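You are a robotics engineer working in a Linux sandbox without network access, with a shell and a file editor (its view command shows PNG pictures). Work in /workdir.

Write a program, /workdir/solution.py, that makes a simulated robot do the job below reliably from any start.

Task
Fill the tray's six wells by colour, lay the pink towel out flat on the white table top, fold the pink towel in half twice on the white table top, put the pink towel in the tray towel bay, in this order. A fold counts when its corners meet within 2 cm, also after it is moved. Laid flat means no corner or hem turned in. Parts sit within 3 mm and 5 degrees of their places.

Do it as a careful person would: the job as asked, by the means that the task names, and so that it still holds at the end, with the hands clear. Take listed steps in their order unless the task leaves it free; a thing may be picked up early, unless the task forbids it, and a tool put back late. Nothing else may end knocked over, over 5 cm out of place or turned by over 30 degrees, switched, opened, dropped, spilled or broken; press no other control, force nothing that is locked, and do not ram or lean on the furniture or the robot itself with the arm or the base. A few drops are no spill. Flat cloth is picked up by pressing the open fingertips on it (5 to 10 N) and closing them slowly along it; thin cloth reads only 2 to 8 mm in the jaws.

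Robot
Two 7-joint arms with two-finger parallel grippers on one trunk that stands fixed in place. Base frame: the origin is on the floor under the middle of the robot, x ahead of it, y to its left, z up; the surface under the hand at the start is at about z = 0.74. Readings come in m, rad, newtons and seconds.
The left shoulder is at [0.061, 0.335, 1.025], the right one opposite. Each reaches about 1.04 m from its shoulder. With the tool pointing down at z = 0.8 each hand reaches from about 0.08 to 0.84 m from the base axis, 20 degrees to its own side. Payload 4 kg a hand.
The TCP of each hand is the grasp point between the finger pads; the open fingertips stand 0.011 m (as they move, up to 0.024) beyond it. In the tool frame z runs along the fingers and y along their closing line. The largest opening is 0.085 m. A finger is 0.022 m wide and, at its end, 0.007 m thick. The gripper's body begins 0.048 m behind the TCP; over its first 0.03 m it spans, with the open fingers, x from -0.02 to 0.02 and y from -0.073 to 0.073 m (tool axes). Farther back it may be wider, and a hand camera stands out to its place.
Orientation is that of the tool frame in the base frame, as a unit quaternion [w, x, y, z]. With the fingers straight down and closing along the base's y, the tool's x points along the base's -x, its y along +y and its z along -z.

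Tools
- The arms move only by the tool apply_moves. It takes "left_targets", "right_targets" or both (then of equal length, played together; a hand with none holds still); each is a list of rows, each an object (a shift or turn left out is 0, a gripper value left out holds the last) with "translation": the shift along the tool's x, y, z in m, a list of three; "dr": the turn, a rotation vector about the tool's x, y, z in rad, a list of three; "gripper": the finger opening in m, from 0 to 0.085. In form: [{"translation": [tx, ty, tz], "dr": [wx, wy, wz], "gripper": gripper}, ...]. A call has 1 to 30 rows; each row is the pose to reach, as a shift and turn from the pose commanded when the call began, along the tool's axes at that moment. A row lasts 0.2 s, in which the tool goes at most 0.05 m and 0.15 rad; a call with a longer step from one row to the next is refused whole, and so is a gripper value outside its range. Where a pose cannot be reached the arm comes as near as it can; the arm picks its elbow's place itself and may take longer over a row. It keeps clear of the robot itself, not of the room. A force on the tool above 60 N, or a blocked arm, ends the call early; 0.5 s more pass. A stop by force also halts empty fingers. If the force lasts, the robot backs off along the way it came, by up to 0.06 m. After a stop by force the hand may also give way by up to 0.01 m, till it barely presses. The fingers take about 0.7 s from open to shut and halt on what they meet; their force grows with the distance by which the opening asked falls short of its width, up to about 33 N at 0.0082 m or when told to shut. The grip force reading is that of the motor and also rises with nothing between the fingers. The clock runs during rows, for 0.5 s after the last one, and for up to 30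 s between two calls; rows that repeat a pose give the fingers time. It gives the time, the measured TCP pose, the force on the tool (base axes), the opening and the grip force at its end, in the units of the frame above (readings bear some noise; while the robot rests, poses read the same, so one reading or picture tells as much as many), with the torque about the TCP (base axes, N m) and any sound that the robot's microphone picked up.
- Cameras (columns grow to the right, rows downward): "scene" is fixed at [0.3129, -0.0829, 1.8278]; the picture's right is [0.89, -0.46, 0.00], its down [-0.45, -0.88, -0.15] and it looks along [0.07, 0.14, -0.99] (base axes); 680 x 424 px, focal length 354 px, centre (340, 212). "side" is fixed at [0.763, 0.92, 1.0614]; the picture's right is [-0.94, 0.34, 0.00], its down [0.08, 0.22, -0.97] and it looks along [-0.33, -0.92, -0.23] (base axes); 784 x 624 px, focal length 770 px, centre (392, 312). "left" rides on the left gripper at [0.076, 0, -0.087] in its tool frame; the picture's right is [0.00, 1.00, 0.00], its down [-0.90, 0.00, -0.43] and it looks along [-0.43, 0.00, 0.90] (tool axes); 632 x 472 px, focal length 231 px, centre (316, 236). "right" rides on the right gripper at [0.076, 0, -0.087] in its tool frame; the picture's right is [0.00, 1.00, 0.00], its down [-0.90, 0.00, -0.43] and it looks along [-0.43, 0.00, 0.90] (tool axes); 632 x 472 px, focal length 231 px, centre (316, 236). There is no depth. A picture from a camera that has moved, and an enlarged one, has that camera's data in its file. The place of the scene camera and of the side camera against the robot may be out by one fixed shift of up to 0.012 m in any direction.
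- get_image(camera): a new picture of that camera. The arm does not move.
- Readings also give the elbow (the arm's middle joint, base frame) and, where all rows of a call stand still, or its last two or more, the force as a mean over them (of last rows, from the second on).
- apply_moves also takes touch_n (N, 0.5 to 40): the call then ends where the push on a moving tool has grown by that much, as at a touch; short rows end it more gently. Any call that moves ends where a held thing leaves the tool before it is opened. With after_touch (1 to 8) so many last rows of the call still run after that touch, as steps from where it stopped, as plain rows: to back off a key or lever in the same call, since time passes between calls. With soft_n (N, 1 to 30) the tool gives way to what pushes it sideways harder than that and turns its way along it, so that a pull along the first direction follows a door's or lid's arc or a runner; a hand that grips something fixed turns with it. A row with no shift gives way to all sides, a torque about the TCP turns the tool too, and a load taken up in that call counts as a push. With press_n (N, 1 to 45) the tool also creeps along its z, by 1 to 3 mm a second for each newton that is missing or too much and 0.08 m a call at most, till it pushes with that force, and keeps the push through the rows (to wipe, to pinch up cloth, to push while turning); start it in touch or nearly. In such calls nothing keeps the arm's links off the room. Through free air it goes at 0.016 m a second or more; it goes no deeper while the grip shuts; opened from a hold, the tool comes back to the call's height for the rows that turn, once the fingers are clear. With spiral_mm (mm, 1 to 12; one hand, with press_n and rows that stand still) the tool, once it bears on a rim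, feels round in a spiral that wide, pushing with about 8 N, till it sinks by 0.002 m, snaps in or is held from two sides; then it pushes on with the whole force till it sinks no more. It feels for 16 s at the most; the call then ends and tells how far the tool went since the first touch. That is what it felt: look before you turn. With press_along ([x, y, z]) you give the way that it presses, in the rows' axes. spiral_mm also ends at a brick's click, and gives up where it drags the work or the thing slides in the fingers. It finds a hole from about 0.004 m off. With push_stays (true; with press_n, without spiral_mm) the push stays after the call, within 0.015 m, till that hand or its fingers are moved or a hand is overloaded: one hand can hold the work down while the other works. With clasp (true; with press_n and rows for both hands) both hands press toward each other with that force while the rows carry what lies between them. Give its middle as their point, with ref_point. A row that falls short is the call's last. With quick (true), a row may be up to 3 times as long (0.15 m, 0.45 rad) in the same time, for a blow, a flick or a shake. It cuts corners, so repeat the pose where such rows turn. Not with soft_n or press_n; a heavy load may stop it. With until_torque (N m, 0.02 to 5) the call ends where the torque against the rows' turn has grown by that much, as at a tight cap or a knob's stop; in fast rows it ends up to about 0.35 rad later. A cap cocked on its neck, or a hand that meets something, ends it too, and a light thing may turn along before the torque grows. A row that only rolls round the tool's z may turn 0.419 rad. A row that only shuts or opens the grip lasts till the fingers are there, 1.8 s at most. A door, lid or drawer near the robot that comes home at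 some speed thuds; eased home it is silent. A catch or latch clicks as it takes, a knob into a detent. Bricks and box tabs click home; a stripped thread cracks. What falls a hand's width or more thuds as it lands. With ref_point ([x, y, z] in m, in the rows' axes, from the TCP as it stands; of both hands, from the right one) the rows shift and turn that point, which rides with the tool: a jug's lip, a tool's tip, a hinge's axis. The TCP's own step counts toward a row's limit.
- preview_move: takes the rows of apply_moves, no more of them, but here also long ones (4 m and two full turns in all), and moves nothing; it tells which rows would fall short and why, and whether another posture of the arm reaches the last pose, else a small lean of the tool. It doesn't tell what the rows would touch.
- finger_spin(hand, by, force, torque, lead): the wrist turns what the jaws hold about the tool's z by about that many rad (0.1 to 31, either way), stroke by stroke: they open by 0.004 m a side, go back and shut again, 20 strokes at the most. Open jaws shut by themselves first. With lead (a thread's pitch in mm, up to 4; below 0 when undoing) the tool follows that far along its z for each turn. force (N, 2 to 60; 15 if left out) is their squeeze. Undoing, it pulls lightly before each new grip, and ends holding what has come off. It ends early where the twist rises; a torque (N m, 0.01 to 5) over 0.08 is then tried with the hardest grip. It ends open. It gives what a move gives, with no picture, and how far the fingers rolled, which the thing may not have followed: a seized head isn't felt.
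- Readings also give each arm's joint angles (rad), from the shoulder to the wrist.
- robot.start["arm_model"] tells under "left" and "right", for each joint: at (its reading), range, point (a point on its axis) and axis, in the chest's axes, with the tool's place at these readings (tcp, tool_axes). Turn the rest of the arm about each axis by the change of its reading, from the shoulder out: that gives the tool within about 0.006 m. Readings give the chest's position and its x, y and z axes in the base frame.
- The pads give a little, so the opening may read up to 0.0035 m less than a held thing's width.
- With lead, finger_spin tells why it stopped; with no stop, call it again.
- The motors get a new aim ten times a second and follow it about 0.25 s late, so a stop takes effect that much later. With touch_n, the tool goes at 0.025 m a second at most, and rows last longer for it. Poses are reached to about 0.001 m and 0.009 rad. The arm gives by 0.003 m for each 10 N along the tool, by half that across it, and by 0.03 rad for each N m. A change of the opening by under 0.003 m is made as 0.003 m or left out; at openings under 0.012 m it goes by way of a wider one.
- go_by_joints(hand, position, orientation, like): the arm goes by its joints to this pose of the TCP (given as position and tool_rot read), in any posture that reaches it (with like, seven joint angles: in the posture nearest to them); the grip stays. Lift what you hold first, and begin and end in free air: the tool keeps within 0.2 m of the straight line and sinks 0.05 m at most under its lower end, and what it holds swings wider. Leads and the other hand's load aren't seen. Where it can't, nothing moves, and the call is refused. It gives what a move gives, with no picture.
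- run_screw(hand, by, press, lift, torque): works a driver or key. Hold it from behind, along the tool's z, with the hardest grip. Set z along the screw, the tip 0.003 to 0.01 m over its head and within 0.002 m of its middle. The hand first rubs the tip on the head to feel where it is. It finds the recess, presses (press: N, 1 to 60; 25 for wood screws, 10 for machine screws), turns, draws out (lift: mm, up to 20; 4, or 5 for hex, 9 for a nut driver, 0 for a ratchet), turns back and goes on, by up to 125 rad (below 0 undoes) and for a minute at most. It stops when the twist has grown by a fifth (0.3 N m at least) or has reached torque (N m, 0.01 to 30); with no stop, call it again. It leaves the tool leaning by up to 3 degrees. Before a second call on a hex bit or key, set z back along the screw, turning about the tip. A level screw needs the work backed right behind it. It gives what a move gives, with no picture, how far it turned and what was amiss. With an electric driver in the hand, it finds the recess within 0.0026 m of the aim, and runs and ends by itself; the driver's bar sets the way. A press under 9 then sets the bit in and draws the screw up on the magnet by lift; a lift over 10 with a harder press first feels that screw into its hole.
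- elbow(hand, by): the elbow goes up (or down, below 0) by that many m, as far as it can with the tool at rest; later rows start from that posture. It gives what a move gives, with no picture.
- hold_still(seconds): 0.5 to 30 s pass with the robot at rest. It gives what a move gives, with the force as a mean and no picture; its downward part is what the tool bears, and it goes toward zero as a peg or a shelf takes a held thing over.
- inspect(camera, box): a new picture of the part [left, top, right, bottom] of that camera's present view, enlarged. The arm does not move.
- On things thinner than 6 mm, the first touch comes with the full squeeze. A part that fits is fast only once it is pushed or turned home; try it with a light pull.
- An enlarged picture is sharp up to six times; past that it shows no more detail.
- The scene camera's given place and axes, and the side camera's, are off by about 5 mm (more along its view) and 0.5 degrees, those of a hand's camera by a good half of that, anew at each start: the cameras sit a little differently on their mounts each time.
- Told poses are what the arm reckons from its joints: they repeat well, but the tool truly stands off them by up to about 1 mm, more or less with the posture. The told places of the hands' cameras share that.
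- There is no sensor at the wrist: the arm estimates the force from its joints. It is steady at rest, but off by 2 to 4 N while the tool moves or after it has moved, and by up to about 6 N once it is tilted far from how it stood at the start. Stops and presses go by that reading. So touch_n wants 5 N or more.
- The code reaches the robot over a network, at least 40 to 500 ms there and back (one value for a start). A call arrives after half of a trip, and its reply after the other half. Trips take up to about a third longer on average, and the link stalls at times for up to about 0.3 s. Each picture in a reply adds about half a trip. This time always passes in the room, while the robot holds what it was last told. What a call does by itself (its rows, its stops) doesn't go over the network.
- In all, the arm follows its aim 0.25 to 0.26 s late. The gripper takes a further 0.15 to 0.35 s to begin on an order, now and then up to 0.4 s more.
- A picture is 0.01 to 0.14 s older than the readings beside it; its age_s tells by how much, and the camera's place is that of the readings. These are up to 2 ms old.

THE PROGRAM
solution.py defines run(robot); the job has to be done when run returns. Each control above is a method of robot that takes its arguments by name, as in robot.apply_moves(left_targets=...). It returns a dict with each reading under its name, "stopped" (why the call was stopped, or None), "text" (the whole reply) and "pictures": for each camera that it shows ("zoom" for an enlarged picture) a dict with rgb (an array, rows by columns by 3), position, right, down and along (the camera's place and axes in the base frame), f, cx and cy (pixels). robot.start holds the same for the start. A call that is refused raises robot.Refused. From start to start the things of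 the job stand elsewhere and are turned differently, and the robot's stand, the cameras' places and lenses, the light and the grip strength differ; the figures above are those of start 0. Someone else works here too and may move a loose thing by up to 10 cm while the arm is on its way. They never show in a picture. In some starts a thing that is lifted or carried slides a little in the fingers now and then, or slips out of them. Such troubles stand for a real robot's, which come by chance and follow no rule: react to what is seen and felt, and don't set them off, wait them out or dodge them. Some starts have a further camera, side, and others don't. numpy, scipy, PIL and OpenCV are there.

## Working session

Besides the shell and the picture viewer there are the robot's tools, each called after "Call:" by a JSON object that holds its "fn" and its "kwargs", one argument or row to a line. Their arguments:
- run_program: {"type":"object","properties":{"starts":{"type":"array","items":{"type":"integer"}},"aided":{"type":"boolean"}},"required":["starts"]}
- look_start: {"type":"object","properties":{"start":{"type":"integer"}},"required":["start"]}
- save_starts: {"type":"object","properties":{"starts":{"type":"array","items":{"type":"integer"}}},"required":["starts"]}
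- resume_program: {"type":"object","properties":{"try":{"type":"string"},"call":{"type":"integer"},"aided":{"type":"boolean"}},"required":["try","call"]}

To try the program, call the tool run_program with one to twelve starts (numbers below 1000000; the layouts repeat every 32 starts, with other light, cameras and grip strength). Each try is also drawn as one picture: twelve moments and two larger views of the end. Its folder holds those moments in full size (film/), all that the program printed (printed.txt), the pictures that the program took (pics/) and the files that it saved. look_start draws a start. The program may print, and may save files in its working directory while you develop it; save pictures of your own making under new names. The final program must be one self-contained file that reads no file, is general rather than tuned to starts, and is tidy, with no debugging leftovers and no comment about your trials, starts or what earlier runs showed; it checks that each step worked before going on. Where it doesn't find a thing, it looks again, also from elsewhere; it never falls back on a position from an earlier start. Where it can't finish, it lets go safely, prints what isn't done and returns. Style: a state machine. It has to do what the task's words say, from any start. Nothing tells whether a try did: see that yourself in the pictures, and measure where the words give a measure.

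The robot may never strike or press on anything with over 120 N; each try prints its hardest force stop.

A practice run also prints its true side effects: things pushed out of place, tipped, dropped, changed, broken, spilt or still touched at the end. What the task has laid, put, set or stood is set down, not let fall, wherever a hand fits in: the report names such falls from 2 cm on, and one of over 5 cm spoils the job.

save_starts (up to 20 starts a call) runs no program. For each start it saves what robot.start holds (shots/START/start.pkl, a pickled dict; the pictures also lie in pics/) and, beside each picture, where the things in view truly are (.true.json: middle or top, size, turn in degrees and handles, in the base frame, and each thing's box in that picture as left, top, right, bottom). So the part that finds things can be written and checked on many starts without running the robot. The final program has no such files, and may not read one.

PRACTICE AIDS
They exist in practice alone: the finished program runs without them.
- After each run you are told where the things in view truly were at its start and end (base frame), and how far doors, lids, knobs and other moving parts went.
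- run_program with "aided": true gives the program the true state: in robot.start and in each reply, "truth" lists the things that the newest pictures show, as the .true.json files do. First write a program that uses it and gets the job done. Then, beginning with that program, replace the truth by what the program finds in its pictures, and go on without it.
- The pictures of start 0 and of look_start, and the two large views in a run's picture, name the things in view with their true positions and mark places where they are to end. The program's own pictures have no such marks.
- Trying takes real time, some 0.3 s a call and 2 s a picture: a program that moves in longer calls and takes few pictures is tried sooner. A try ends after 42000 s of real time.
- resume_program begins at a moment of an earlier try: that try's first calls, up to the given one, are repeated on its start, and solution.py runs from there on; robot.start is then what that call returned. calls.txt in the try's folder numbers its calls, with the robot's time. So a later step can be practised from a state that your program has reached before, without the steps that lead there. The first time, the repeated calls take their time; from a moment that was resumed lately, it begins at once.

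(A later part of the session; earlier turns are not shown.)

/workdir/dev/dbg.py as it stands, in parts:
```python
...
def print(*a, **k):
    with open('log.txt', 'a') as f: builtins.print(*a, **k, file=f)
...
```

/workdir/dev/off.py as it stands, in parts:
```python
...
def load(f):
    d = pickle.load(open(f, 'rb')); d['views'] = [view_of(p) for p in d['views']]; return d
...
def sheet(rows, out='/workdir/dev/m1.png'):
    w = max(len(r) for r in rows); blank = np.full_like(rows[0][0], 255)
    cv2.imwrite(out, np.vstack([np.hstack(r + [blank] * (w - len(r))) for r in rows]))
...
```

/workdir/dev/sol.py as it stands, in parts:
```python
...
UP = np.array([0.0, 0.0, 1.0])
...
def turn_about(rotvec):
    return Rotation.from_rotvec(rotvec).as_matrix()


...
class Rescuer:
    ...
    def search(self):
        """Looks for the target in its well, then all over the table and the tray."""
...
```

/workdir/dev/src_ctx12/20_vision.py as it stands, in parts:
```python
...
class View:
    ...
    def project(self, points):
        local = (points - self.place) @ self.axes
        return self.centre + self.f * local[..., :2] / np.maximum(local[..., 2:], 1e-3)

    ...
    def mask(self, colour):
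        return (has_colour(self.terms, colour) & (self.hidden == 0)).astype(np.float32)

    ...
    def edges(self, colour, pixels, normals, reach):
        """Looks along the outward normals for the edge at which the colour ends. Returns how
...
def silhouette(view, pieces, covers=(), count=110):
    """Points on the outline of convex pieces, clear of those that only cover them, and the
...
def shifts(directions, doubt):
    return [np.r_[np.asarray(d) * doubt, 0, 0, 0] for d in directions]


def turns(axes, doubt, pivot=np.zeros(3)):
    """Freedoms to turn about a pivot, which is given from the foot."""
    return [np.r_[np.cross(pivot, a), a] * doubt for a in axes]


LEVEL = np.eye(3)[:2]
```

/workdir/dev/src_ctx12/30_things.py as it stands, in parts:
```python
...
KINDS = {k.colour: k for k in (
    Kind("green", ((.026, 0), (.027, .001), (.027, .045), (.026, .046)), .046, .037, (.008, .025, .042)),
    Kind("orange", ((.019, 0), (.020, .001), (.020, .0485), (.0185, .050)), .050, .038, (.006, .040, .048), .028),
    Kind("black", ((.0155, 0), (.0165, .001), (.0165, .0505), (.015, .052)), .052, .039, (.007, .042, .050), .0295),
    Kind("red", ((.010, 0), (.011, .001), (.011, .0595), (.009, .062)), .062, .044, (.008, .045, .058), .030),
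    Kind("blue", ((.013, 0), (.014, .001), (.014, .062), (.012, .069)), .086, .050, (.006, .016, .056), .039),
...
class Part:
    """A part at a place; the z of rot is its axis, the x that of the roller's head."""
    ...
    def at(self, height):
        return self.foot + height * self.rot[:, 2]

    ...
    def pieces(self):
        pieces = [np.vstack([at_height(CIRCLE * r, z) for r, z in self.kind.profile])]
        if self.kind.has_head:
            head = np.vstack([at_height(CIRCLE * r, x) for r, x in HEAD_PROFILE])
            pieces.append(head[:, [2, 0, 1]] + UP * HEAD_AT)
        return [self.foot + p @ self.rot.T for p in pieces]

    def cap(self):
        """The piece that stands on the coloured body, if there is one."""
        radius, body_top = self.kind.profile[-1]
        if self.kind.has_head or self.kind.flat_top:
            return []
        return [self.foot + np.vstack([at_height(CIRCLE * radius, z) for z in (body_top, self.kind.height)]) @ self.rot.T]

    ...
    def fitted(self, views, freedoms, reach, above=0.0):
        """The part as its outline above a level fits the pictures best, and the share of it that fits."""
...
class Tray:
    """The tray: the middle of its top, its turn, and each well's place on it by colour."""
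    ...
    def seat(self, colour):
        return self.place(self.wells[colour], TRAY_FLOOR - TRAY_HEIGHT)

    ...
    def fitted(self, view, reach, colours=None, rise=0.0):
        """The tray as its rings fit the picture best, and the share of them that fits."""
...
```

```bash
cd /workdir/dev; sed -n '/^class Part/,/^class Tray/p' src/30_things.py; sed -n '/def well_views/,/def sits/p' src/40_wells.py; sed -n '/^def fit_outline/,/^def /p' src/20_vision.py; grep -n "^def \|^class \|    def " src/20_vision.py
```

```text
class Part:
    """A part at a place; the z of rot is its axis, the x that of the roller's head."""

    def __init__(self, kind, foot, rot=np.eye(3)):
        self.kind, self.foot, self.rot = kind, np.array(foot, float), rot

    def at(self, height):
        return self.foot + height * self.rot[:, 2]

    @property
    def tilt(self):
        return math.acos(np.clip(self.rot[2, 2], -1, 1))

    def unlike(self, other):
        """Whether another part of this kind is turned so that its outline is clearly another."""
        alike = np.diag(self.rot.T @ other.rot)
        return (min(alike[2], abs(alike[0])) if self.kind.has_head else abs(alike[2])) < 0.95

    def pieces(self):
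        pieces = [np.vstack([at_height(CIRCLE * r, z) for r, z in self.kind.profile])]
        if self.kind.has_head:
            head = np.vstack([at_height(CIRCLE * r, x) for r, x in HEAD_PROFILE])
            pieces.append(head[:, [2, 0, 1]] + UP * HEAD_AT)
        return [self.foot + p @ self.rot.T for p in pieces]

    def cap(self):
        """The piece that stands on the coloured body, if there is one."""
        radius, body_top = self.kind.profile[-1]
        if self.kind.has_head or self.kind.flat_top:
            return []
        return [self.foot + np.vstack([at_height(CIRCLE * radius, z) for z in (body_top, self.kind.height)]) @ self.rot.T]

    def surface(self):
        """Points all over the part and under its overhang, for keeping clear of it."""
        kind = self.kind
        heights = np.linspace(0, kind.height, round(kind.height / 0.008))
        points = [at_height(CIRCLE[::3] * kind.radius, z) for z in heights]
        if kind.has_head:
            points += [at_height(CIRCLE[::12] * HEAD_RADIUS, x)[:, [2, 0, 1]] + UP * z
                       for x in np.linspace(-HEAD_HALF, HEAD_HALF, 7) for z in (HEAD_AT, 0.08, 0.055)]
        return self.foot + np.vstack(points) @ self.rot.T

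    def fitted(self, views, freedoms, reach, above=0.0):
        """The part as its outline above a level fits the pictures best, and the share of it that fits."""
        def outline(view, foot, rot):
            part = Part(self.kind, foot, rot)
            points, normals = silhouette(view, part.pieces(), part.cap())
            return [(self.kind.colour, points[points[:, 2] > above], normals[points[:, 2] > above])]
        foot, rot, share = fit_outline(views, outline, self.foot, self.rot, freedoms, reach)
        return Part(self.kind, foot, rot), share

    def turned(self, rotvec, height):
        """The part, turned about the place on its axis at a height."""
        rot = turn_about(rotvec) @ self.rot
        return Part(self.kind, self.at(height) - height * rot[:, 2], rot)

    def best_fitted(self, view, freedoms, offsets, swings=np.zeros((1, 3))):
        """The best of several fits that begin at offsets from here, and swung about the place of the grip."""
        fits = [Part(self.kind, self.foot + offset, self.rot).turned(swing, self.kind.grip_at).fitted([view], freedoms, 0.005)
                for offset in offsets for swing in swings]
        return max(fits, key=lambda fit: fit[1] - 8 * norm(fit[0].foot - self.foot))

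    def overlap(self, view):
        """How well the part's outline and its colour cover each other near it, 0 to 1."""
        drawn = view.covered_by(self.pieces())
        rim = max(2, round(0.006 * view.f / norm(self.foot - view.place)))
        around = (cv2.dilate(drawn, np.ones((2 * rim + 1,) * 2)) > drawn) & (view.hidden == 0)
        drawn = drawn > view.covered_by(self.cap())
        inside = drawn & (view.hidden == 0)
        mask = view.mask(self.kind.colour)
        return max(0.0, (mask[inside].sum() - mask[around].sum()) / max(inside.sum(), 0.5 * drawn.sum(), 1))


def standing_scores(view, kind, feet):
    """For each foot, how much the view looks as if the part stood there (NaN if hidden).
    The top counts most, since a glossy side seen from above mirrors the table."""
    mask = view.mask(kind.colour)
    facing = at_height(unit((view.place - feet)[:, :2]), 0.0)[:, None]
    aside = at_height(left_of(facing), 0.0)

    def ring(degrees, radius, heights):
        turn = heading(np.radians(degrees))
        around = feet[:, None] + radius * (turn[:, :1] * facing + turn[:, 1:] * aside)
        return view.project(np.concatenate([around + UP * z for z in heights], 1))
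    inner = [ring([-40, 0, 40], 0.8 * kind.radius, kind.plain_at)]
    outer = [ring([-90, 90], kind.radius + 0.007, kind.plain_at[:3])]
    if kind.flat_top:
        inner.append(ring(range(0, 360, 20), kind.radius - 0.003, [kind.height]))
        outer.append(ring(range(105, 256, 30), kind.radius + 0.005, [kind.height]))
    inner, outer = np.concatenate(inner, 1), np.concatenate(outer, 1)
    scores = view.sample(mask, inner).mean(1) - view.sample(mask, outer).mean(1)
    return np.where(view.sees(inner).mean(1) > 0.8, scores, np.nan)


def find_standing(views, kind, feet):
    """The standing part among the given feet that the views agree on best, or None."""
    scores = np.array([standing_scores(v, kind, feet) for v in views])
    agreed = np.nansum(scores, 0) / (np.isfinite(scores).sum(0) + 0.3)
    best = agreed.argmax()
    if agreed[best] < 0.25:
        return None
    able = [v for v, s in zip(views, scores) if s[best] > 0.2]
    view = min(able, key=lambda v: norm(v.place - feet[best]) / v.f)
    part = Part(kind, feet[best])
    if not kind.flat_top:
        sight = at_height(unit((feet[best] - view.place)[:2]), 0.0)
        spins = np.arange(0, math.pi, math.pi / 12) if kind.has_head else [0.0]

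        def likeness(part):
            return sum(part.overlap(v) for v in able)
        part = max((Part(kind, part.foot, turn_about(UP * s)) for s in spins), key=likeness)
        part = max((Part(kind, part.foot + d * sight, part.rot) for d in np.arange(-0.021, 0.022, 0.003)), key=likeness)
    part, _ = part.fitted([view], shifts(LEVEL, 0.004) + turns([UP], 0.3 * kind.has_head), 0.005)
    return part if part.overlap(view) > 0.2 else None


def grid(low, high, step):
    xs, ys = (np.arange(a, b, step) for a, b in zip(low, high))
    return np.stack(np.meshgrid(xs, ys, indexing="ij"), -1)


class Tray:
    def well_views(self):
        """Enlarged pictures of the row of wells from three sides."""
        views = []
        for turn in (-1.3, 0.0, 1.3):
            middle = self.tray.rings().mean(0)
            pose = Pose(at_height(middle, self.eyes.table_z + 0.22), self.arms.middle_yaw(self.hand, middle) + turn)
            self.travel(self.arms.leant_into_reach(self.hand, pose.but(by=0.04 * pose.rot[:, 0])))
            points = np.vstack([piece for colour in KINDS for piece in self.in_well(colour).pieces()])
            views.append(self.eyes.close_up(self.eyes.look(self.hand), self.hand, points))
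        return views

    def sits(self, colour, views):
def fit_outline(views, outline, foot, rot, freedoms, reach):
    """Shifts and turns a rigid thing till its outline lies on the edges of its colours.

    outline(view, foot, rot) lists (colour, points, normals); each of the freedoms is a shift
    and a turn about the foot, as large as the doubt in it; reach is how far off the
    outline may be at first. Returns the new foot and rot and the share that fits."""
    freedoms = np.asarray(freedoms, float)
    per_metre = np.mean([view.f / norm(foot - view.place) for view in views])
    fine = max(0.6, 0.00025 * per_metre)
    amounts = np.zeros(len(freedoms))
    fitting = 0.0
    for scale in (1.0, 1.0, 0.6, 0.35, 0.2, 0.1, 0.0):
        search = max(3, round(scale * reach * per_metre), round(4 * fine))
        twist = amounts @ freedoms
        origin = foot + twist[:3]
        slopes, offsets, visible = [], [], 0
        outlines = [(view, *piece) for view in views for piece in outline(view, origin, turn_about(twist[3:]) @ rot)]
        for view, colour, points, normals in outlines:
            if len(points):
                pixels = view.project(points)
                offset, found, seen = view.edges(colour, pixels, normals, search)
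                moved = points + 0.01 * (freedoms[:, None, :3] + np.cross(freedoms[:, None, 3:], points - origin))
                slopes.append((100 * (view.project(moved) - pixels) * normals).sum(-1).T[found])
                offsets.append(offset[found])
                visible += seen.sum()
        if sum(map(len, offsets)) < 8:
            return foot, rot, 0.0
        slopes, offsets = np.vstack(slopes), np.concatenate(offsets)
        step = np.zeros(len(freedoms))
        for width in np.geomspace(max(fine, search / 2), max(fine, search / 6), 4):
            weights = 0.25 / width ** 2 / (1 + ((offsets - slopes @ step) / width) ** 2) ** 2
            step = np.linalg.solve((slopes.T * weights) @ slopes + np.eye(len(step)),
                                   (slopes.T * weights) @ offsets - amounts)
        amounts = amounts + step
        fitting = (np.abs(offsets - slopes @ step) < 2.5 * fine).sum() / max(visible, 20)
    twist = amounts @ freedoms
    return foot + twist[:3], turn_about(twist[3:]) @ rot, fitting


def shifts(directions, doubt):
12:def colour_terms(rgb, white):
19:def has_colour(terms, colour, pale=False):
27:class View:
30:    def __init__(self, picture, white, mount=np.zeros(6)):
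41:    def remount(self, mount):
45:    def project(self, points):
49:    def rays(self, pixels):
52:    def on_level(self, pixels, z):
56:    def sample(self, image, pixels, outside=0.0):
63:    def sees(self, pixels):
66:    def covered_by(self, pieces, margin=0):
76:    def hide(self, pieces, margin=0):
80:    def without(self, pieces):
86:    def hide_hand(self, pose, opening):
94:    def terms(self):
97:    def mask(self, colour):
100:    def balance(self, table_z):
116:    def edges(self, colour, pixels, normals, reach):
139:class Eyes:
142:    def __init__(self, robot, arms):
148:    def _view(self, camera, picture):
154:    def look(self, camera):
160:    def facing(self, xy, distance, leans=((0.0, 0.0),)):
172:    def close_up(self, whole, camera, points, margin=12):
182:def resample(outline, count):
191:def silhouette(view, pieces, covers=(), count=110):
210:def fit_outline(views, outline, foot, rot, freedoms, reach):
249:def shifts(directions, doubt):
253:def turns(axes, doubt, pivot=np.zeros(3)):
```

```bash
cd /workdir/dev; cat off.py; grep -l "sits" t*.py; cd ../runs; grep -h "sits" 078_*/log.txt 077_*/log.txt | awk '{c=$(NF-0)} {for(i=1;i<=NF;i++) if($i=="sits"){print $(i+1), $(i+2)}}' | python3 -c "
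import sys,collections,numpy as np
d=collections.defaultdict(list)
for l in sys.stdin:
    c,s=l.split(); d[c].append(float(s))
for c,v in d.items(): print(c,len(v),np.percentile(v,[0,2,10,50,90]).round(2))"
```

```text
import pickle, glob, sys
import sol
from sol import *
sol.note = lambda *a: None
def view_of(p):
    v = View(p, p['white']); v.raw = p['rgb']; v.hidden = np.unpackbits(p['hidden'])[:v.height * v.width].reshape(v.height, v.width) * np.uint8(255); return v
def load(f):
    d = pickle.load(open(f, 'rb')); d['views'] = [view_of(p) for p in d['views']]; return d
def draw(d, r=None, size=420, label=''):
    r = r or Relief(d['views'], d['low'], d['high'], 0.74)
    places = grid(r.middle - 0.25, r.middle + 0.25, 0.5 / size)[:size, :size]
    v = d['views'][0]
    rgb = v.sample(v.rgb, v.project(at_height(places, 0.746)))[..., ::-1]
    rgb = np.clip(rgb * 190 / v.white[::-1], 0, 255).astype(np.uint8)
    col = cv2.applyColorMap(np.clip(r.value(r.height, places) / 0.045 * 255, 0, 255).astype(np.uint8), cv2.COLORMAP_TURBO)
    col[~r.value(r.covered, places)] = 255
    rgb, col = (np.ascontiguousarray(x[::-1, ::-1]) for x in (rgb, col))
    def px(xy): q = (r.middle + 0.25 - np.asarray(xy)[:2]) * size / 0.5; return int(q[1]), int(q[0])
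    for p in r.outline[r.is_hem]: cv2.circle(rgb, px(p), 1, (255, 0, 0), -1)
    for c in r.corners: cv2.circle(rgb, px(c.xy), 7, (0, 255, 255), 2)
    pairs = r.hem_pairs()
    if pairs: cv2.line(rgb, px(pairs[0][0].xy), px(pairs[0][1].xy), (0, 0, 0), 2)
    t = d['truth'].get('pink towel')
    if t:
        for k, c in enumerate(t['own_corners']):
            for im in (rgb, col): cv2.circle(im, px(c), 3, (0, 160, 0), -1)
        label += ' %d%%' % (100 * t['lies_open'])
    cv2.putText(rgb, label + (' FLAT' if r.lies_flat(0) else ''), (4, 14), 0, .5, (0, 0, 0), 1)
    return rgb, col
def sheet(rows, out='/workdir/dev/m1.png'):
    w = max(len(r) for r in rows); blank = np.full_like(rows[0][0], 255)
    cv2.imwrite(out, np.vstack([np.hstack(r + [blank] * (w - len(r))) for r in rows]))
if __name__ == '__main__':
    size = int(sys.argv[1]); both = sys.argv[2] == 'b'; rows = []
    for run in sys.argv[3:]:
        ims = [draw(load(f), size=size, label=run.split('start')[-1] + '/' + f.split('/')[-1][1:3]) for f in sorted(glob.glob(run + '/k*_relief.pkl'))[:9]]
        if ims:
            rows.append([i[0] for i in ims])
            if both: rows.append([i[1] for i in ims])
    sheet(rows)
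red 85 [0.06 0.06 0.1  0.72 0.78]
orange 72 [0.14 0.14 0.73 0.87 0.92]
green 69 [0.39 0.57 0.8  0.94 0.97]
black 72 [0.08 0.09 0.57 0.83 0.89]
blue 72 [0.09 0.15 0.42 0.53 0.64]
purple 119 [0.05 0.07 0.24 0.32 0.69]
```

```bash
cd /workdir/dev; sed -n 1,137p src/20_vision.py; cat > t30.py <<'EOF'
# wells views sheet: t30.py run:k ...
from off import *
rows=[]
for a in sys.argv[1:]:
    run,k=a.split(':'); f=glob.glob('../runs/'+run+'/k%s_wells.pkl'%k)[0]; d=load(f)
    row=[]
    for v in d['views']:
        im=np.ascontiguousarray(v.raw[...,::-1]).copy()
        for c,col in (('purple',(0,255,255)),('green',(0,0,255))):
            cs=cv2.findContours((v.mask(c)>0.5).astype(np.uint8),cv2.RETR_LIST,cv2.CHAIN_APPROX_NONE)[0]; cv2.drawContours(im,cs,-1,col,1)
        row.append(cv2.resize(im,(560,418)))
    rows.append(row)
sheet(rows)
EOF
ls ../runs/078_start{69,76,79,78}/k*wells*
```

```text
# ------------------------------------------------------------------ the cameras

# Hue (degrees) and saturation of the log colour ratios, after white balance: the range
# of the hue, then the least saturation where a gloss pales it, the usual least and the most.
COLOURS = {"green": (135, 205, 0.12, 0.22, 9.0), "orange": (44, 68, 0.30, 0.74, 9.0),
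           "red": (4, 42, 0.30, 0.66, 9.0), "blue": (215, 264, 0.12, 0.30, 9.0),
           "purple": (266, 325, 0.12, 0.21, 9.0), "wood": (60, 88, 0.30, 0.36, 0.88),
           "pink": (-14, 38, 0.14, 0.19, 0.72)}


def colour_terms(rgb, white):
    """Hue, saturation and log brightness of pixels, against the table's white."""
    r, g, b = np.moveaxis(np.log((rgb + 2.0) / (white + 2.0)), -1, 0)
    across, along = r - g, 1.155 * ((r + g) / 2 - b)
    return (np.degrees(np.arctan2(along, across)) + 30) % 360 - 30, np.hypot(across, along), (r + g + b) / 3


def has_colour(terms, colour, pale=False):
    hue, saturation, brightness = terms
    if colour == "black":
        return (brightness < (-0.7 if pale else -0.9)) & (saturation < (0.42 if pale else 0.36))
    hue_from, hue_to, palest, least, most = COLOURS[colour]
    return (hue > hue_from) & (hue < hue_to) & (saturation > (palest if pale else least)) & (saturation < most)


class View:
    """One picture with its camera. mount is the camera's own small shift and turn."""

    def __init__(self, picture, white, mount=np.zeros(6)):
        self.rgb = cv2.GaussianBlur(picture["rgb"].astype(np.float32), (0, 0), 0.8)
        self.height, self.width = self.rgb.shape[:2]
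        self.f = picture["f"]
        self.centre = np.array([picture["cx"], picture["cy"]], float)
        self.told_place = np.array(picture["position"], float)
        self.told_axes = np.array([picture["right"], picture["down"], picture["along"]], float).T
        self.white = white
        self.hidden = np.zeros((self.height, self.width), np.uint8)
        self.remount(mount)

    def remount(self, mount):
        self.place = self.told_place + self.told_axes @ mount[:3]
        self.axes = self.told_axes @ turn_about(mount[3:])

    def project(self, points):
        local = (points - self.place) @ self.axes
        return self.centre + self.f * local[..., :2] / np.maximum(local[..., 2:], 1e-3)

    def rays(self, pixels):
        return at_height((pixels - self.centre) / self.f, 1.0) @ self.axes.T

    def on_level(self, pixels, z):
        rays = self.rays(pixels)
        return self.place + rays * (z - self.place[2]) / np.minimum(rays[..., 2:], -1e-3)

    def sample(self, image, pixels, outside=0.0):
        """Values of an image of this view at pixels (any shape that ends in 2)."""
        flat = np.clip(pixels.reshape(-1, 2) - 0.5, -9, 9999).astype(np.float32)
        flat = np.pad(flat, ((0, -len(flat) % 512), (0, 0))).reshape(-1, 512, 2)
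        values = cv2.remap(image, flat, None, cv2.INTER_LINEAR, borderValue=(outside,) * 4)
        return values.reshape(-1, *image.shape[2:])[:pixels.size // 2].reshape(*pixels.shape[:-1], *image.shape[2:])

    def sees(self, pixels):
        return self.sample(self.hidden, pixels, outside=255) == 0

    def covered_by(self, pieces, margin=0):
        """The pixels that convex pieces in front of the camera take up."""
        covered = np.zeros((self.height, self.width), np.uint8)
        for piece in pieces:
            hull = cv2.convexHull(np.clip(self.project(piece), -2e4, 2e4).astype(np.int32))
            cv2.fillConvexPoly(covered, hull, 255)
            if margin:
                cv2.polylines(covered, [hull], True, 255, 2 * margin)
        return covered

    def hide(self, pieces, margin=0):
        """Marks what convex pieces take up as not to be used."""
        self.hidden |= self.covered_by(pieces, margin)

    def without(self, pieces):
        """A copy of the view in which convex pieces are hidden too."""
        view = copy.copy(self)
        view.hidden = self.hidden | self.covered_by(pieces, 2)
        return view

    def hide_hand(self, pose, opening):
        for box in hand_boxes(opening)[:-1]:
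            corners = np.array(list(itertools.product(*np.maximum(box, [-1, -1, -0.09]).T)))
            points = pose.xyz + corners @ pose.rot.T
            if ((points - self.place) @ self.axes[:, 2]).min() > 0.005:
                self.hide([points], margin=round(self.f * 0.015))

    def terms(self):
        return colour_terms(self.rgb, self.white)

    def mask(self, colour):
        return (has_colour(self.terms, colour) & (self.hidden == 0)).astype(np.float32)

    def balance(self, table_z):
        """Takes the white from the bare table, where enough of it is in view."""
        pixels = np.stack(np.meshgrid(np.arange(4, self.width, 8), np.arange(4, self.height, 8)), -1) + 0.5
        ground = self.on_level(pixels, table_z)
        rgb = self.sample(self.rgb, pixels)
        bare = self.sees(pixels) & (np.abs(ground[..., 0] - 0.58) < 0.3) & (np.abs(ground[..., 1]) < 0.45)
        if self.white is None:
            pale = bare & (rgb.max(-1) < 1.45 * rgb.min(-1))
            pale = rgb[pale] if pale.sum() > 50 else rgb.reshape(-1, 3)
            redness = np.log((pale[:, 0] + 2) / (pale[:, 1] + 2))
            self.white = np.median(pale[redness < np.percentile(redness, 15) + 0.1], 0)
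        _, saturation, brightness = colour_terms(rgb, self.white)
        bare &= (saturation < 0.15) & (brightness > -0.6)
        if bare.mean() > 0.12:
            self.white = np.median(rgb[bare], 0)

    def edges(self, colour, pixels, normals, reach):
        """Looks along the outward normals for the edge at which the colour ends. Returns how
        far from the pixels that is, whether an edge was found, and whether one could be."""
        half = max(2, round(self.f / 200))
        steps = np.arange(-reach - half - 1, reach + half + 2)
        line = pixels[:, None] + steps[:, None] * normals[:, None]
        aside = left_of(normals)[:, None] * half / 4
        rgb = sum(self.sample(self.rgb, line + k * aside) for k in range(-2, 3)) / 5
        seen = self.sees(line)
        coloured = np.cumsum(has_colour(colour_terms(rgb, self.white), colour, pale=True), 1)
        slope = norm(np.gradient(rgb, axis=1))
        at = np.arange(half + 1, len(steps) - half - 1)
        inside = (coloured[:, at - 1] - coloured[:, at - half - 1]) / half
        outside = (coloured[:, at + half + 1] - coloured[:, at + 1]) / half
        peak = (slope[:, at] >= slope[:, at - 1]) & (slope[:, at] > slope[:, at + 1]) & seen[:, at]
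        quality = peak * slope[:, at] / (slope[:, at] + 4) * inside * (1 - 0.6 * outside)
        best = (quality * np.exp(-(steps[at] / reach) ** 2)).argmax(1)
        rows = np.arange(len(pixels))
        before, top, after = (slope[rows, at[best] + k] for k in (-1, 0, 1))
        offset = steps[at[best]] + 0.5 * (after - before) / np.maximum(2 * top - before - after, 1e-6)
        return offset, quality[rows, best] > 0.17, seen[:, len(steps) // 2]

../runs/078_start69/k02_wells.pkl
../runs/078_start69/k127_wells.pkl
../runs/078_start69/k130_wells.pkl
../runs/078_start69/k159_wells.pkl
../runs/078_start76/k02_wells.pkl
../runs/078_start76/k184_wells.pkl
../runs/078_start76/k185_wells.pkl
../runs/078_start76/k21_wells.pkl
../runs/078_start76/k23_wells.pkl
../runs/078_start76/k24_wells.pkl
../runs/078_start78/k01_wells.pkl
../runs/078_start78/k172_wells.pkl
../runs/078_start78/k174_wells.pkl
../runs/078_start78/k177_wells.pkl
../runs/078_start78/k194_wells.pkl
../runs/078_start79/k02_wells.pkl
../runs/078_start79/k159_wells.pkl
../runs/078_start79/k22_wells.pkl
../runs/078_start79/k23_wells.pkl
```

```bash
cd /workdir/dev; python3 t30.py 078_start78:172 078_start76:23 078_start79:22
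```

```text
(no output)
```

View /workdir/dev/m1.png

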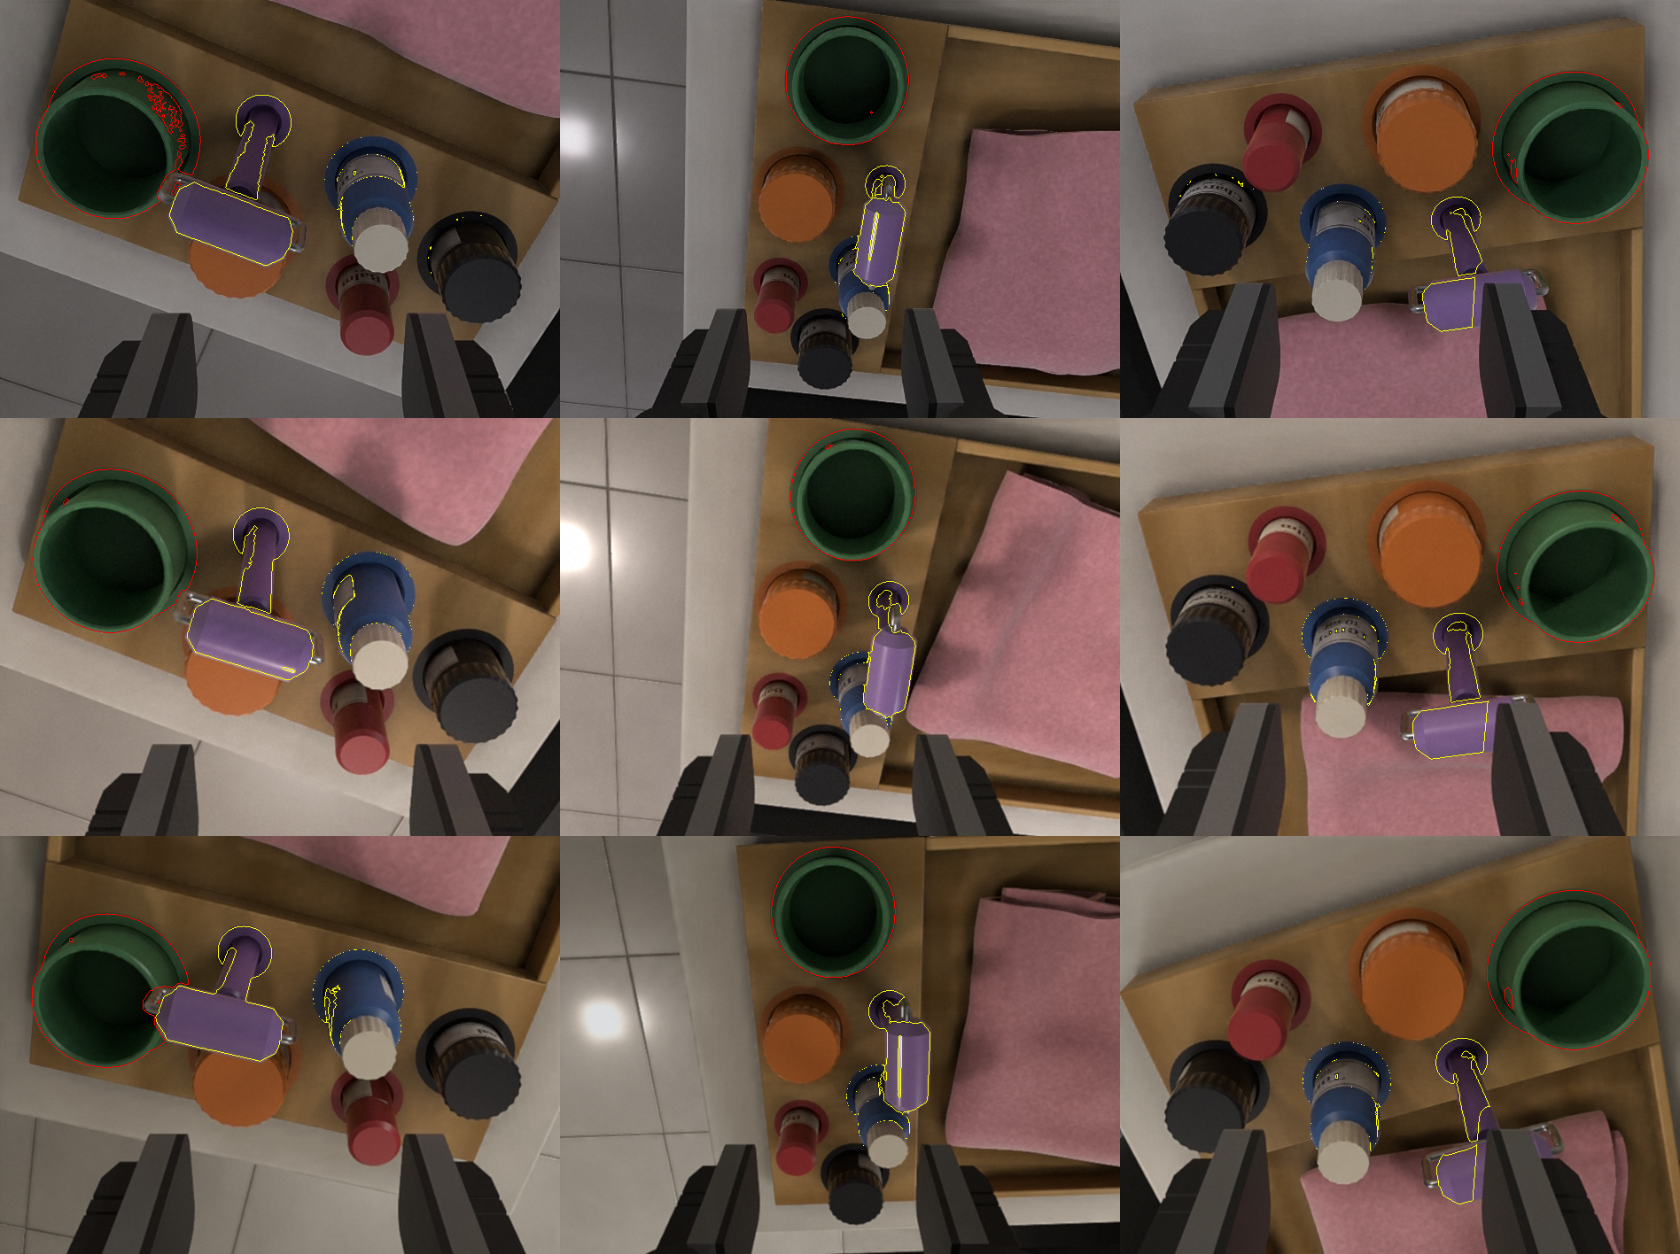

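```bash
cd /workdir/dev; sed -n 1,62p src/30_things.py; sed -n '/^def silhouette/,/^def fit_outline/p' src/20_vision.py; cat > t30.py <<'EOF'
# wells views with model overlay: t30.py colour run:k ...
from off import *
rows=[]; colour=sys.argv[1]
for a in sys.argv[2:]:
    run,k=a.split(':'); f=glob.glob('../runs/'+run+'/k%s_wells.pkl'%k)[0]; d=load(f)
    tray=Tray(**d['tray']); kind=KINDS[colour]; seat=tray.seat(colour)
    t=[v for k,v in d['truth'].items() if k.startswith(colour)][0]
    freedoms = shifts(LEVEL, 0.001) + shifts([UP], 0.003) + turns(LEVEL, 0.03) + turns([UP], 0.3 * kind.has_head)
    fits=[Part(kind, seat, turn_about(UP * s)).fitted(d['views'],freedoms,0.004,above=tray.top[2]+0.004) for s in (np.arange(8)*math.pi/8 if kind.has_head else [0])]
    part,share=max(fits,key=lambda f:f[1]); print(a,share,(part.foot-seat)*1000,t['centre']-seat)
    row=[]
    for v in d['views']:
        c=v.project(part.at(kind.height*0.6)); S=3
        x0,y0=(c-[90,90]).astype(int)
        im=cv2.warpAffine(np.ascontiguousarray(v.raw[...,::-1]),np.float32([[S,0,-S*x0+1],[0,S,-S*y0+1]]),(540,540))
        im=np.clip(im*1.4,0,255).astype(np.uint8)
        pts,nrm=silhouette(v,part.pieces(),part.cap()); keep=pts[:,2]>tray.top[2]+0.004
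        px=v.project(pts[keep]); off,found,seen=v.edges(colour,px,nrm[keep],3)
        for p,o,fd in zip(px,off,found): cv2.circle(im,tuple(((p-[x0,y0])*S).astype(int)),2,(0,255,0) if fd and abs(o)<1.5 else (0,255,255) if fd else (0,0,255),-1)
        row.append(im)
    rows.append(row)
sheet(rows)
EOF
python3 t30.py purple 078_start78:172 078_start76:21
```

```text
# ------------------------------------------------------------------ the parts and the tray

@dataclass(frozen=True)
class Kind:
    """A part's shape: radii at heights above its foot, as far as it has its colour."""
    colour: str
    profile: tuple
    height: float
    grip_at: float      # height of the place that is taken between the pads
    plain_at: tuple     # heights without a label
    label_at: float = None

    @property
    def radius(self):
        return max(r for r, _ in self.profile)

    @property
    def has_head(self):
        return self.colour == "purple"

    @property
    def flat_top(self):
        return self.profile[-1][1] == self.height

    @property
    def grip_width(self):
        return 2 * (HEAD_RADIUS if self.has_head else self.radius)


HEAD_RADIUS, HEAD_AT, HEAD_HALF = 0.009, 0.104, 0.025
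HEAD_PROFILE = ((0.005, -0.018), (0.009, -0.014), (0.009, 0.014), (0.005, 0.018))
KINDS = {k.colour: k for k in (
    Kind("green", ((.026, 0), (.027, .001), (.027, .045), (.026, .046)), .046, .037, (.008, .025, .042)),
    Kind("orange", ((.019, 0), (.020, .001), (.020, .0485), (.0185, .050)), .050, .038, (.006, .040, .048), .028),
    Kind("black", ((.0155, 0), (.0165, .001), (.0165, .0505), (.015, .052)), .052, .039, (.007, .042, .050), .0295),
    Kind("red", ((.010, 0), (.011, .001), (.011, .0595), (.009, .062)), .062, .044, (.008, .045, .058), .030),
    Kind("blue", ((.013, 0), (.014, .001), (.014, .062), (.012, .069)), .086, .050, (.006, .016, .056), .039),
    Kind("purple", ((.005, 0), (.006, .001), (.006, .088)), .113, .091, (.030, .050, .070, .104)))}

TRAY_HEIGHT = 0.024
TRAY_FLOOR = 0.005
RING_WIDTH = 0.006
TRAY_HALF = np.array([0.109, 0.152])    # along the row of wells, and from the bay to the wells
BAY_SHIFT = -0.044
BAY_HALF = 0.101
CIRCLE = heading(np.linspace(0, 2 * math.pi, 48, endpoint=False))


class Part:
    """A part at a place; the z of rot is its axis, the x that of the roller's head."""

    def __init__(self, kind, foot, rot=np.eye(3)):
        self.kind, self.foot, self.rot = kind, np.array(foot, float), rot

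    def at(self, height):
        return self.foot + height * self.rot[:, 2]

    @property
    def tilt(self):
        return math.acos(np.clip(self.rot[2, 2], -1, 1))

def silhouette(view, pieces, covers=(), count=110):
    """Points on the outline of convex pieces, clear of those that only cover them, and the
    outline's normals in the picture."""
    pixels = [view.project(p).astype(np.float32) for p in (*pieces, *covers)]
    hulls = [cv2.convexHull(p, returnPoints=False)[:, 0] for p in pixels]
    points, normals = [], []
    for k, (piece, flat, hull) in enumerate(zip(pieces, pixels, hulls)):
        edge, share = resample(flat[hull], count // len(pieces))
        a, b = hull[edge], np.roll(hull, -1)[edge]
        point = piece[a] + share[:, None] * (piece[b] - piece[a])
        normal = left_of(unit(flat[b] - flat[a]))
        normal *= np.sign(((flat[a] - flat[hull].mean(0)) * normal).sum(1, keepdims=True))
        free = [all(cv2.pointPolygonTest(pixels[j][hulls[j]], tuple(p), True) < -2
                    for j in range(len(pixels)) if j != k) for p in view.project(point).tolist()]
        points.append(point[free])
        normals.append(normal[free])
    return np.vstack(points), np.vstack(normals)


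def fit_outline(views, outline, foot, rot, freedoms, reach):
078_start78:172 0.24260355029585798 [ 0.50977375  0.11604233 -0.17740172] [0.00191905 0.0051119  0.0570233 ]
078_start76:21 0.2786885245901639 [0.16315362 0.2969591  0.7282579 ] [0.00034134 0.0032141  0.05698159]
```

View /workdir/dev/m1.png

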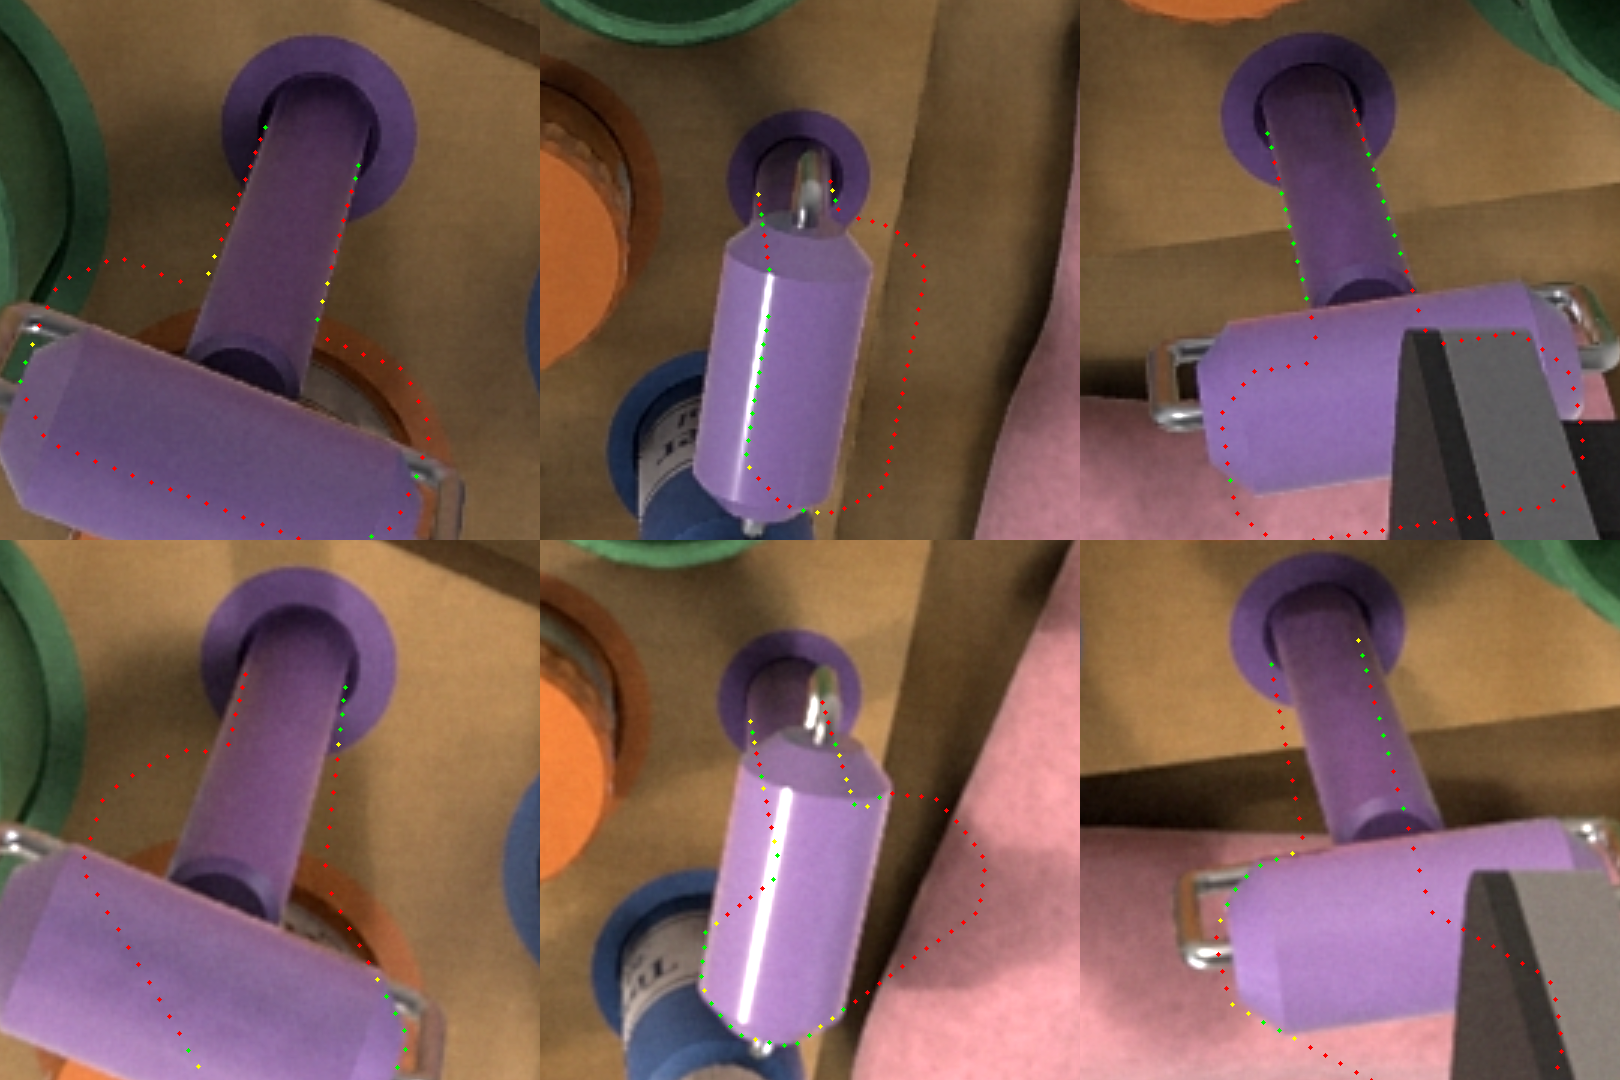

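```bash
cd /workdir/dev; cat > t31.py <<'EOF'
import pickle,glob,sys,re,numpy as np
import __main__
for run in sorted(glob.glob('../runs/'+sys.argv[1])):
    last=None; out=''
    fs=sorted(glob.glob(run+'/k*.pkl'),key=lambda f:int(re.search(r'/k(\d+)_',f)[1]))
    for f in fs:
        d=pickle.load(open(f,'rb')); T=d['truth']
        if 'purple face roller' not in T or 'facial tray' not in T: continue
        t=T['purple face roller']; off=(np.array(t['centre'])-T['facial tray']['centre']-[.022,.076,0])[:2]*1000
        if abs(off).max()>30: continue
        cur=np.r_[off,t['tilt'] or 0]
        if last is None or abs(cur-last).max()>0.9: out+=' | %s c%d (%.1f,%.1f) t%s'%(f.split('/')[-1][1:-4],d['call'],*off,t['tilt']); last=cur
    print(run[-2:],out)
EOF
python3 t31.py '078_*'; python3 t31.py '077_*'
```

```text
68  | 04_wells c239 (-0.0,1.0) t0 | 130_relief c1664 (-0.0,5.0) t6 | 134_wells c1748 (1.0,-0.0) t0 | 182_relief c2538 (1.0,5.0) t5 | 189_wells c2705 (2.0,5.0) t6
69  | 02_wells c164 (-0.0,-1.0) t0 | 81_relief c893 (-2.0,4.0) t5 | 130_wells c1627 (1.0,0.0) t0
70  | 01_wells c126 (-1.0,-0.0) t0
71  | 06_wells c323 (1.0,-0.0) t0
72  | 01_wells c131 (0.0,-0.0) t0
73  | 01_wells c126 (-1.0,-0.0) t0
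74  | 04_wells c260 (1.0,-1.0) t0 | 38_relief c758 (-0.0,4.0) t6 | 144_wells c2035 (3.0,4.0) t6 | 179_near c2601 (2.0,5.0) t6 | 181_near c2642 (1.0,5.0) t6 | 183_near c2683 (-0.0,5.0) t6 | 185_near c2726 (1.0,5.0) t6 | 187_near c2767 (-0.0,5.0) t6
75  | 01_wells c125 (0.0,-0.0) t0
76  | 02_wells c167 (-0.0,-0.0) t0 | 19_relief c425 (1.0,4.0) t5 | 23_wells c519 (-2.0,4.0) t6 | 187_near c2131 (-2.0,5.0) t6 | 191_near c2263 (-3.0,4.0) t6 | 192_near c2296 (-2.0,5.0) t6
77  | 01_wells c129 (-1.0,0.0) t0
78  | 01_wells c131 (-1.0,-0.0) t0 | 170_relief c2527 (-1.0,5.0) t6 | 174_wells c2613 (-3.0,4.0) t6 | 180_near c2761 (-2.0,5.0) t6 | 182_near c2806 (-3.0,5.0) t6 | 186_near c2896 (-2.0,4.0) t6 | 189_near c2953 (-3.0,4.0) t6 | 191_near c2998 (-4.0,3.0) t6 | 192_near c3031 (-3.0,4.0) t6
79  | 02_wells c165 (-0.0,-0.0) t0
53  | 01_wells c125 (-0.0,-0.0) t0
54  | 01_wells c125 (-0.0,-0.0) t0 | 47_relief c678 (-0.0,5.0) t6
57  | 01_wells c125 (-0.0,-1.0) t0 | 33_relief c721 (1.0,4.0) t5
58  | 10_near c456 (-1.0,-1.0) t0
59  | 06_near c315 (-1.0,-1.0) t0
61  | 01_wells c131 (-0.0,-0.0) t0
62  | 01_wells c131 (1.0,-0.0) t0
63  | 01_wells c125 (0.0,0.0) t0 | 23_relief c696 (1.0,0.0) t0
64  | 09_wells c399 (-0.0,0.0) t0
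65  | 01_wells c135 (-0.0,1.0) t0
66  | 01_wells c125 (-1.0,0.0) t0
67  | 02_wells c166 (-1.0,-0.0) t0 | 25_relief c701 (-0.0,-0.0) t0
```

```bash
cd /workdir/runs; ls 078_start76 | grep -v pkl; ls 078_start76/pics | wc -l; ls 078_start76/pics | sed -n 150,165p; grep -n -E "TELL (pinched3|carried|held3|stowed)|in bay|packet corners" 078_start76/log.txt | head -8 | cut -c1-200; sed -n 405,425p 078_start76/calls.txt | cut -c1-150; grep -n "VARIANT" 077_start54/log.txt 077_start57/log.txt | cut -c1-150;  grep -n "KEEP 47\|KEEP 33" 077_start54/log.txt 077_start57/log.txt
```

```text
calls.txt
film
film.png
log.txt
pics
printed.txt
solution.py
2402
1056_zoom.png
1057_scene.json
1057_scene.png
1060_scene.json
1060_scene.png
1064_left.json
1064_left.png
1065_zoom.json
1065_zoom.png
1066_scene.json
1066_scene.png
1067_right.json
1067_right.png
1068_zoom.json
1068_zoom.png
1069_scene.json
178:[ 532.7] packet corners [[-6.0, 2.0], [6.0, -2.0], [-9.0, -0.0], [3.0, 1.0]] EST 14.3581
181:   TELL pinched3 396 Tr 603 -206 5 Tl 605 -206 15 Bl 597 -200 20 Br 609 -201 3 | 359 560 w40.0 556 -168 w17.2
182:   TELL carried 398 Tr 374 282 161 Tl 377 276 173 Bl 369 277 186 Br 376 288 155 | 359 560 w40.0 326 307 w15.6
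183:   TELL held3 400 Tr 412 213 20 Tl 414 213 32 Bl 407 219 36 Br 414 214 14 | 359 560 w40.0 370 252 w15.2
184:   TELL stowed 404 Tr 411 142 13 Tl 416 145 21 Bl 416 158 30 Br 414 145 8 | 359 560 w40.0 368 213 w72.8
187:[ 607.4] in bay [95.0643 96.8085] [4.1509 7.0789]
192:[ 621.2] packet corners [[-6.0, 2.0], [6.0, -2.0], [-10.0, 1.0], [5.0, -0.0]] EST 16.2002
892:[2548.3] packet corners [[-1.0, 3.0], [1.0, -3.0], [-1.0, -1.0], [13.0, 2.0]] EST 14.1287
405 586.8 s apply_moves
406 590.2 s apply_moves
407 590.3 s get_image
408 592.7 s apply_moves
409 592.8 s get_image
410 595.1 s apply_moves
411 595.2 s get_image
412 598.7 s apply_moves
413 598.8 s get_image
414 602.6 s apply_moves
415 602.7 s get_image
416 604.5 s apply_moves
417 604.5 s get_image
418 604.7 s inspect
419 606.1 s apply_moves
420 606.2 s get_image
421 606.3 s inspect
422 607.4 s apply_moves
423 607.5 s get_image
424 607.6 s inspect
425 608.2 s get_image
077_start54/log.txt:269:[ 888.4] VARIANT bay 0.046 0.016 -0.3 88.9824
077_start54/log.txt:294:[ 986.8] VARIANT table 0.046 0.028 0.0 90.1662
077_start54/log.txt:304:[1024.2] VARIANT bay 0.046 0.028 0.0 90.0
077_start54/log.txt:318:[1098.0] VARIANT table 0.046 0.016 0.0 90.2742
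077_start54/log.txt:328:[1135.8] VARIANT bay 0.046 0.028 -0.3 90.0
077_start54/log.txt:342:[1222.4] VARIANT table 0.027 0.028 -0.3 90.2742
077_start54/log.txt:352:[1265.0] VARIANT bay 0.046 0.028 0.0 90.0
077_start57/log.txt:253:[1071.5] VARIANT bay 0.046 0.028 0.0 89.7518
077_start57/log.txt:279:[1177.6] VARIANT table 0.036 0.028 0.0 89.7729
077_start57/log.txt:289:[1215.7] VARIANT bay 0.036 0.028 0.0 90.0
077_start57/log.txt:303:[1288.8] VARIANT table 0.046 0.016 -0.3 90.1374
077_start57/log.txt:313:[1331.7] VARIANT bay 0.027 0.016 -0.3 90.0
077_start54/log.txt:217:   KEEP 33 corner call 466 0.51
077_start54/log.txt:314:   KEEP 47 relief call 678 0.23
077_start57/log.txt:299:   KEEP 33 relief call 721 0.2
```

```bash
cd /workdir/runs; ls 078_start76/pics | grep -E "^0?(39[6-9]|40[0-5])_.*png"; for s in 68 69 74 76 78; do ls 078_start$s/pics | grep -c side; done; python3 - <<'EOF'
import cv2,glob,numpy as np,json
ims=[]
for k in (398,400,404):
    f=glob.glob(f'078_start76/pics/*{k}_scene.png'); f=[x for x in f if int(x.split('/')[-1].split('_')[0])==k][0]
    j=json.load(open(f[:-4]+'.json')); im=cv2.imread(f)
    p=np.array([0.36,0.29,0.82])-j['position']; c=np.array([p@j['right'],p@j['down']])/(p@j['along'])*j['f']+[j['cx'],j['cy']]
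    x,y=c.astype(int); ims.append(cv2.resize(im[y-70:y+70,x-70:x+70],None,fx=4,fy=4,interpolation=cv2.INTER_CUBIC))
cv2.imwrite('../dev/m1.png',np.hstack(ims))
EOF
```

```text
396_scene.png
399_scene.png
401_left.png
403_left.png
404_zoom.png
132
50
74
42
154Traceback (most recent call last):
  File "<stdin>", line 4, in <module>
IndexError: list index out of range
```

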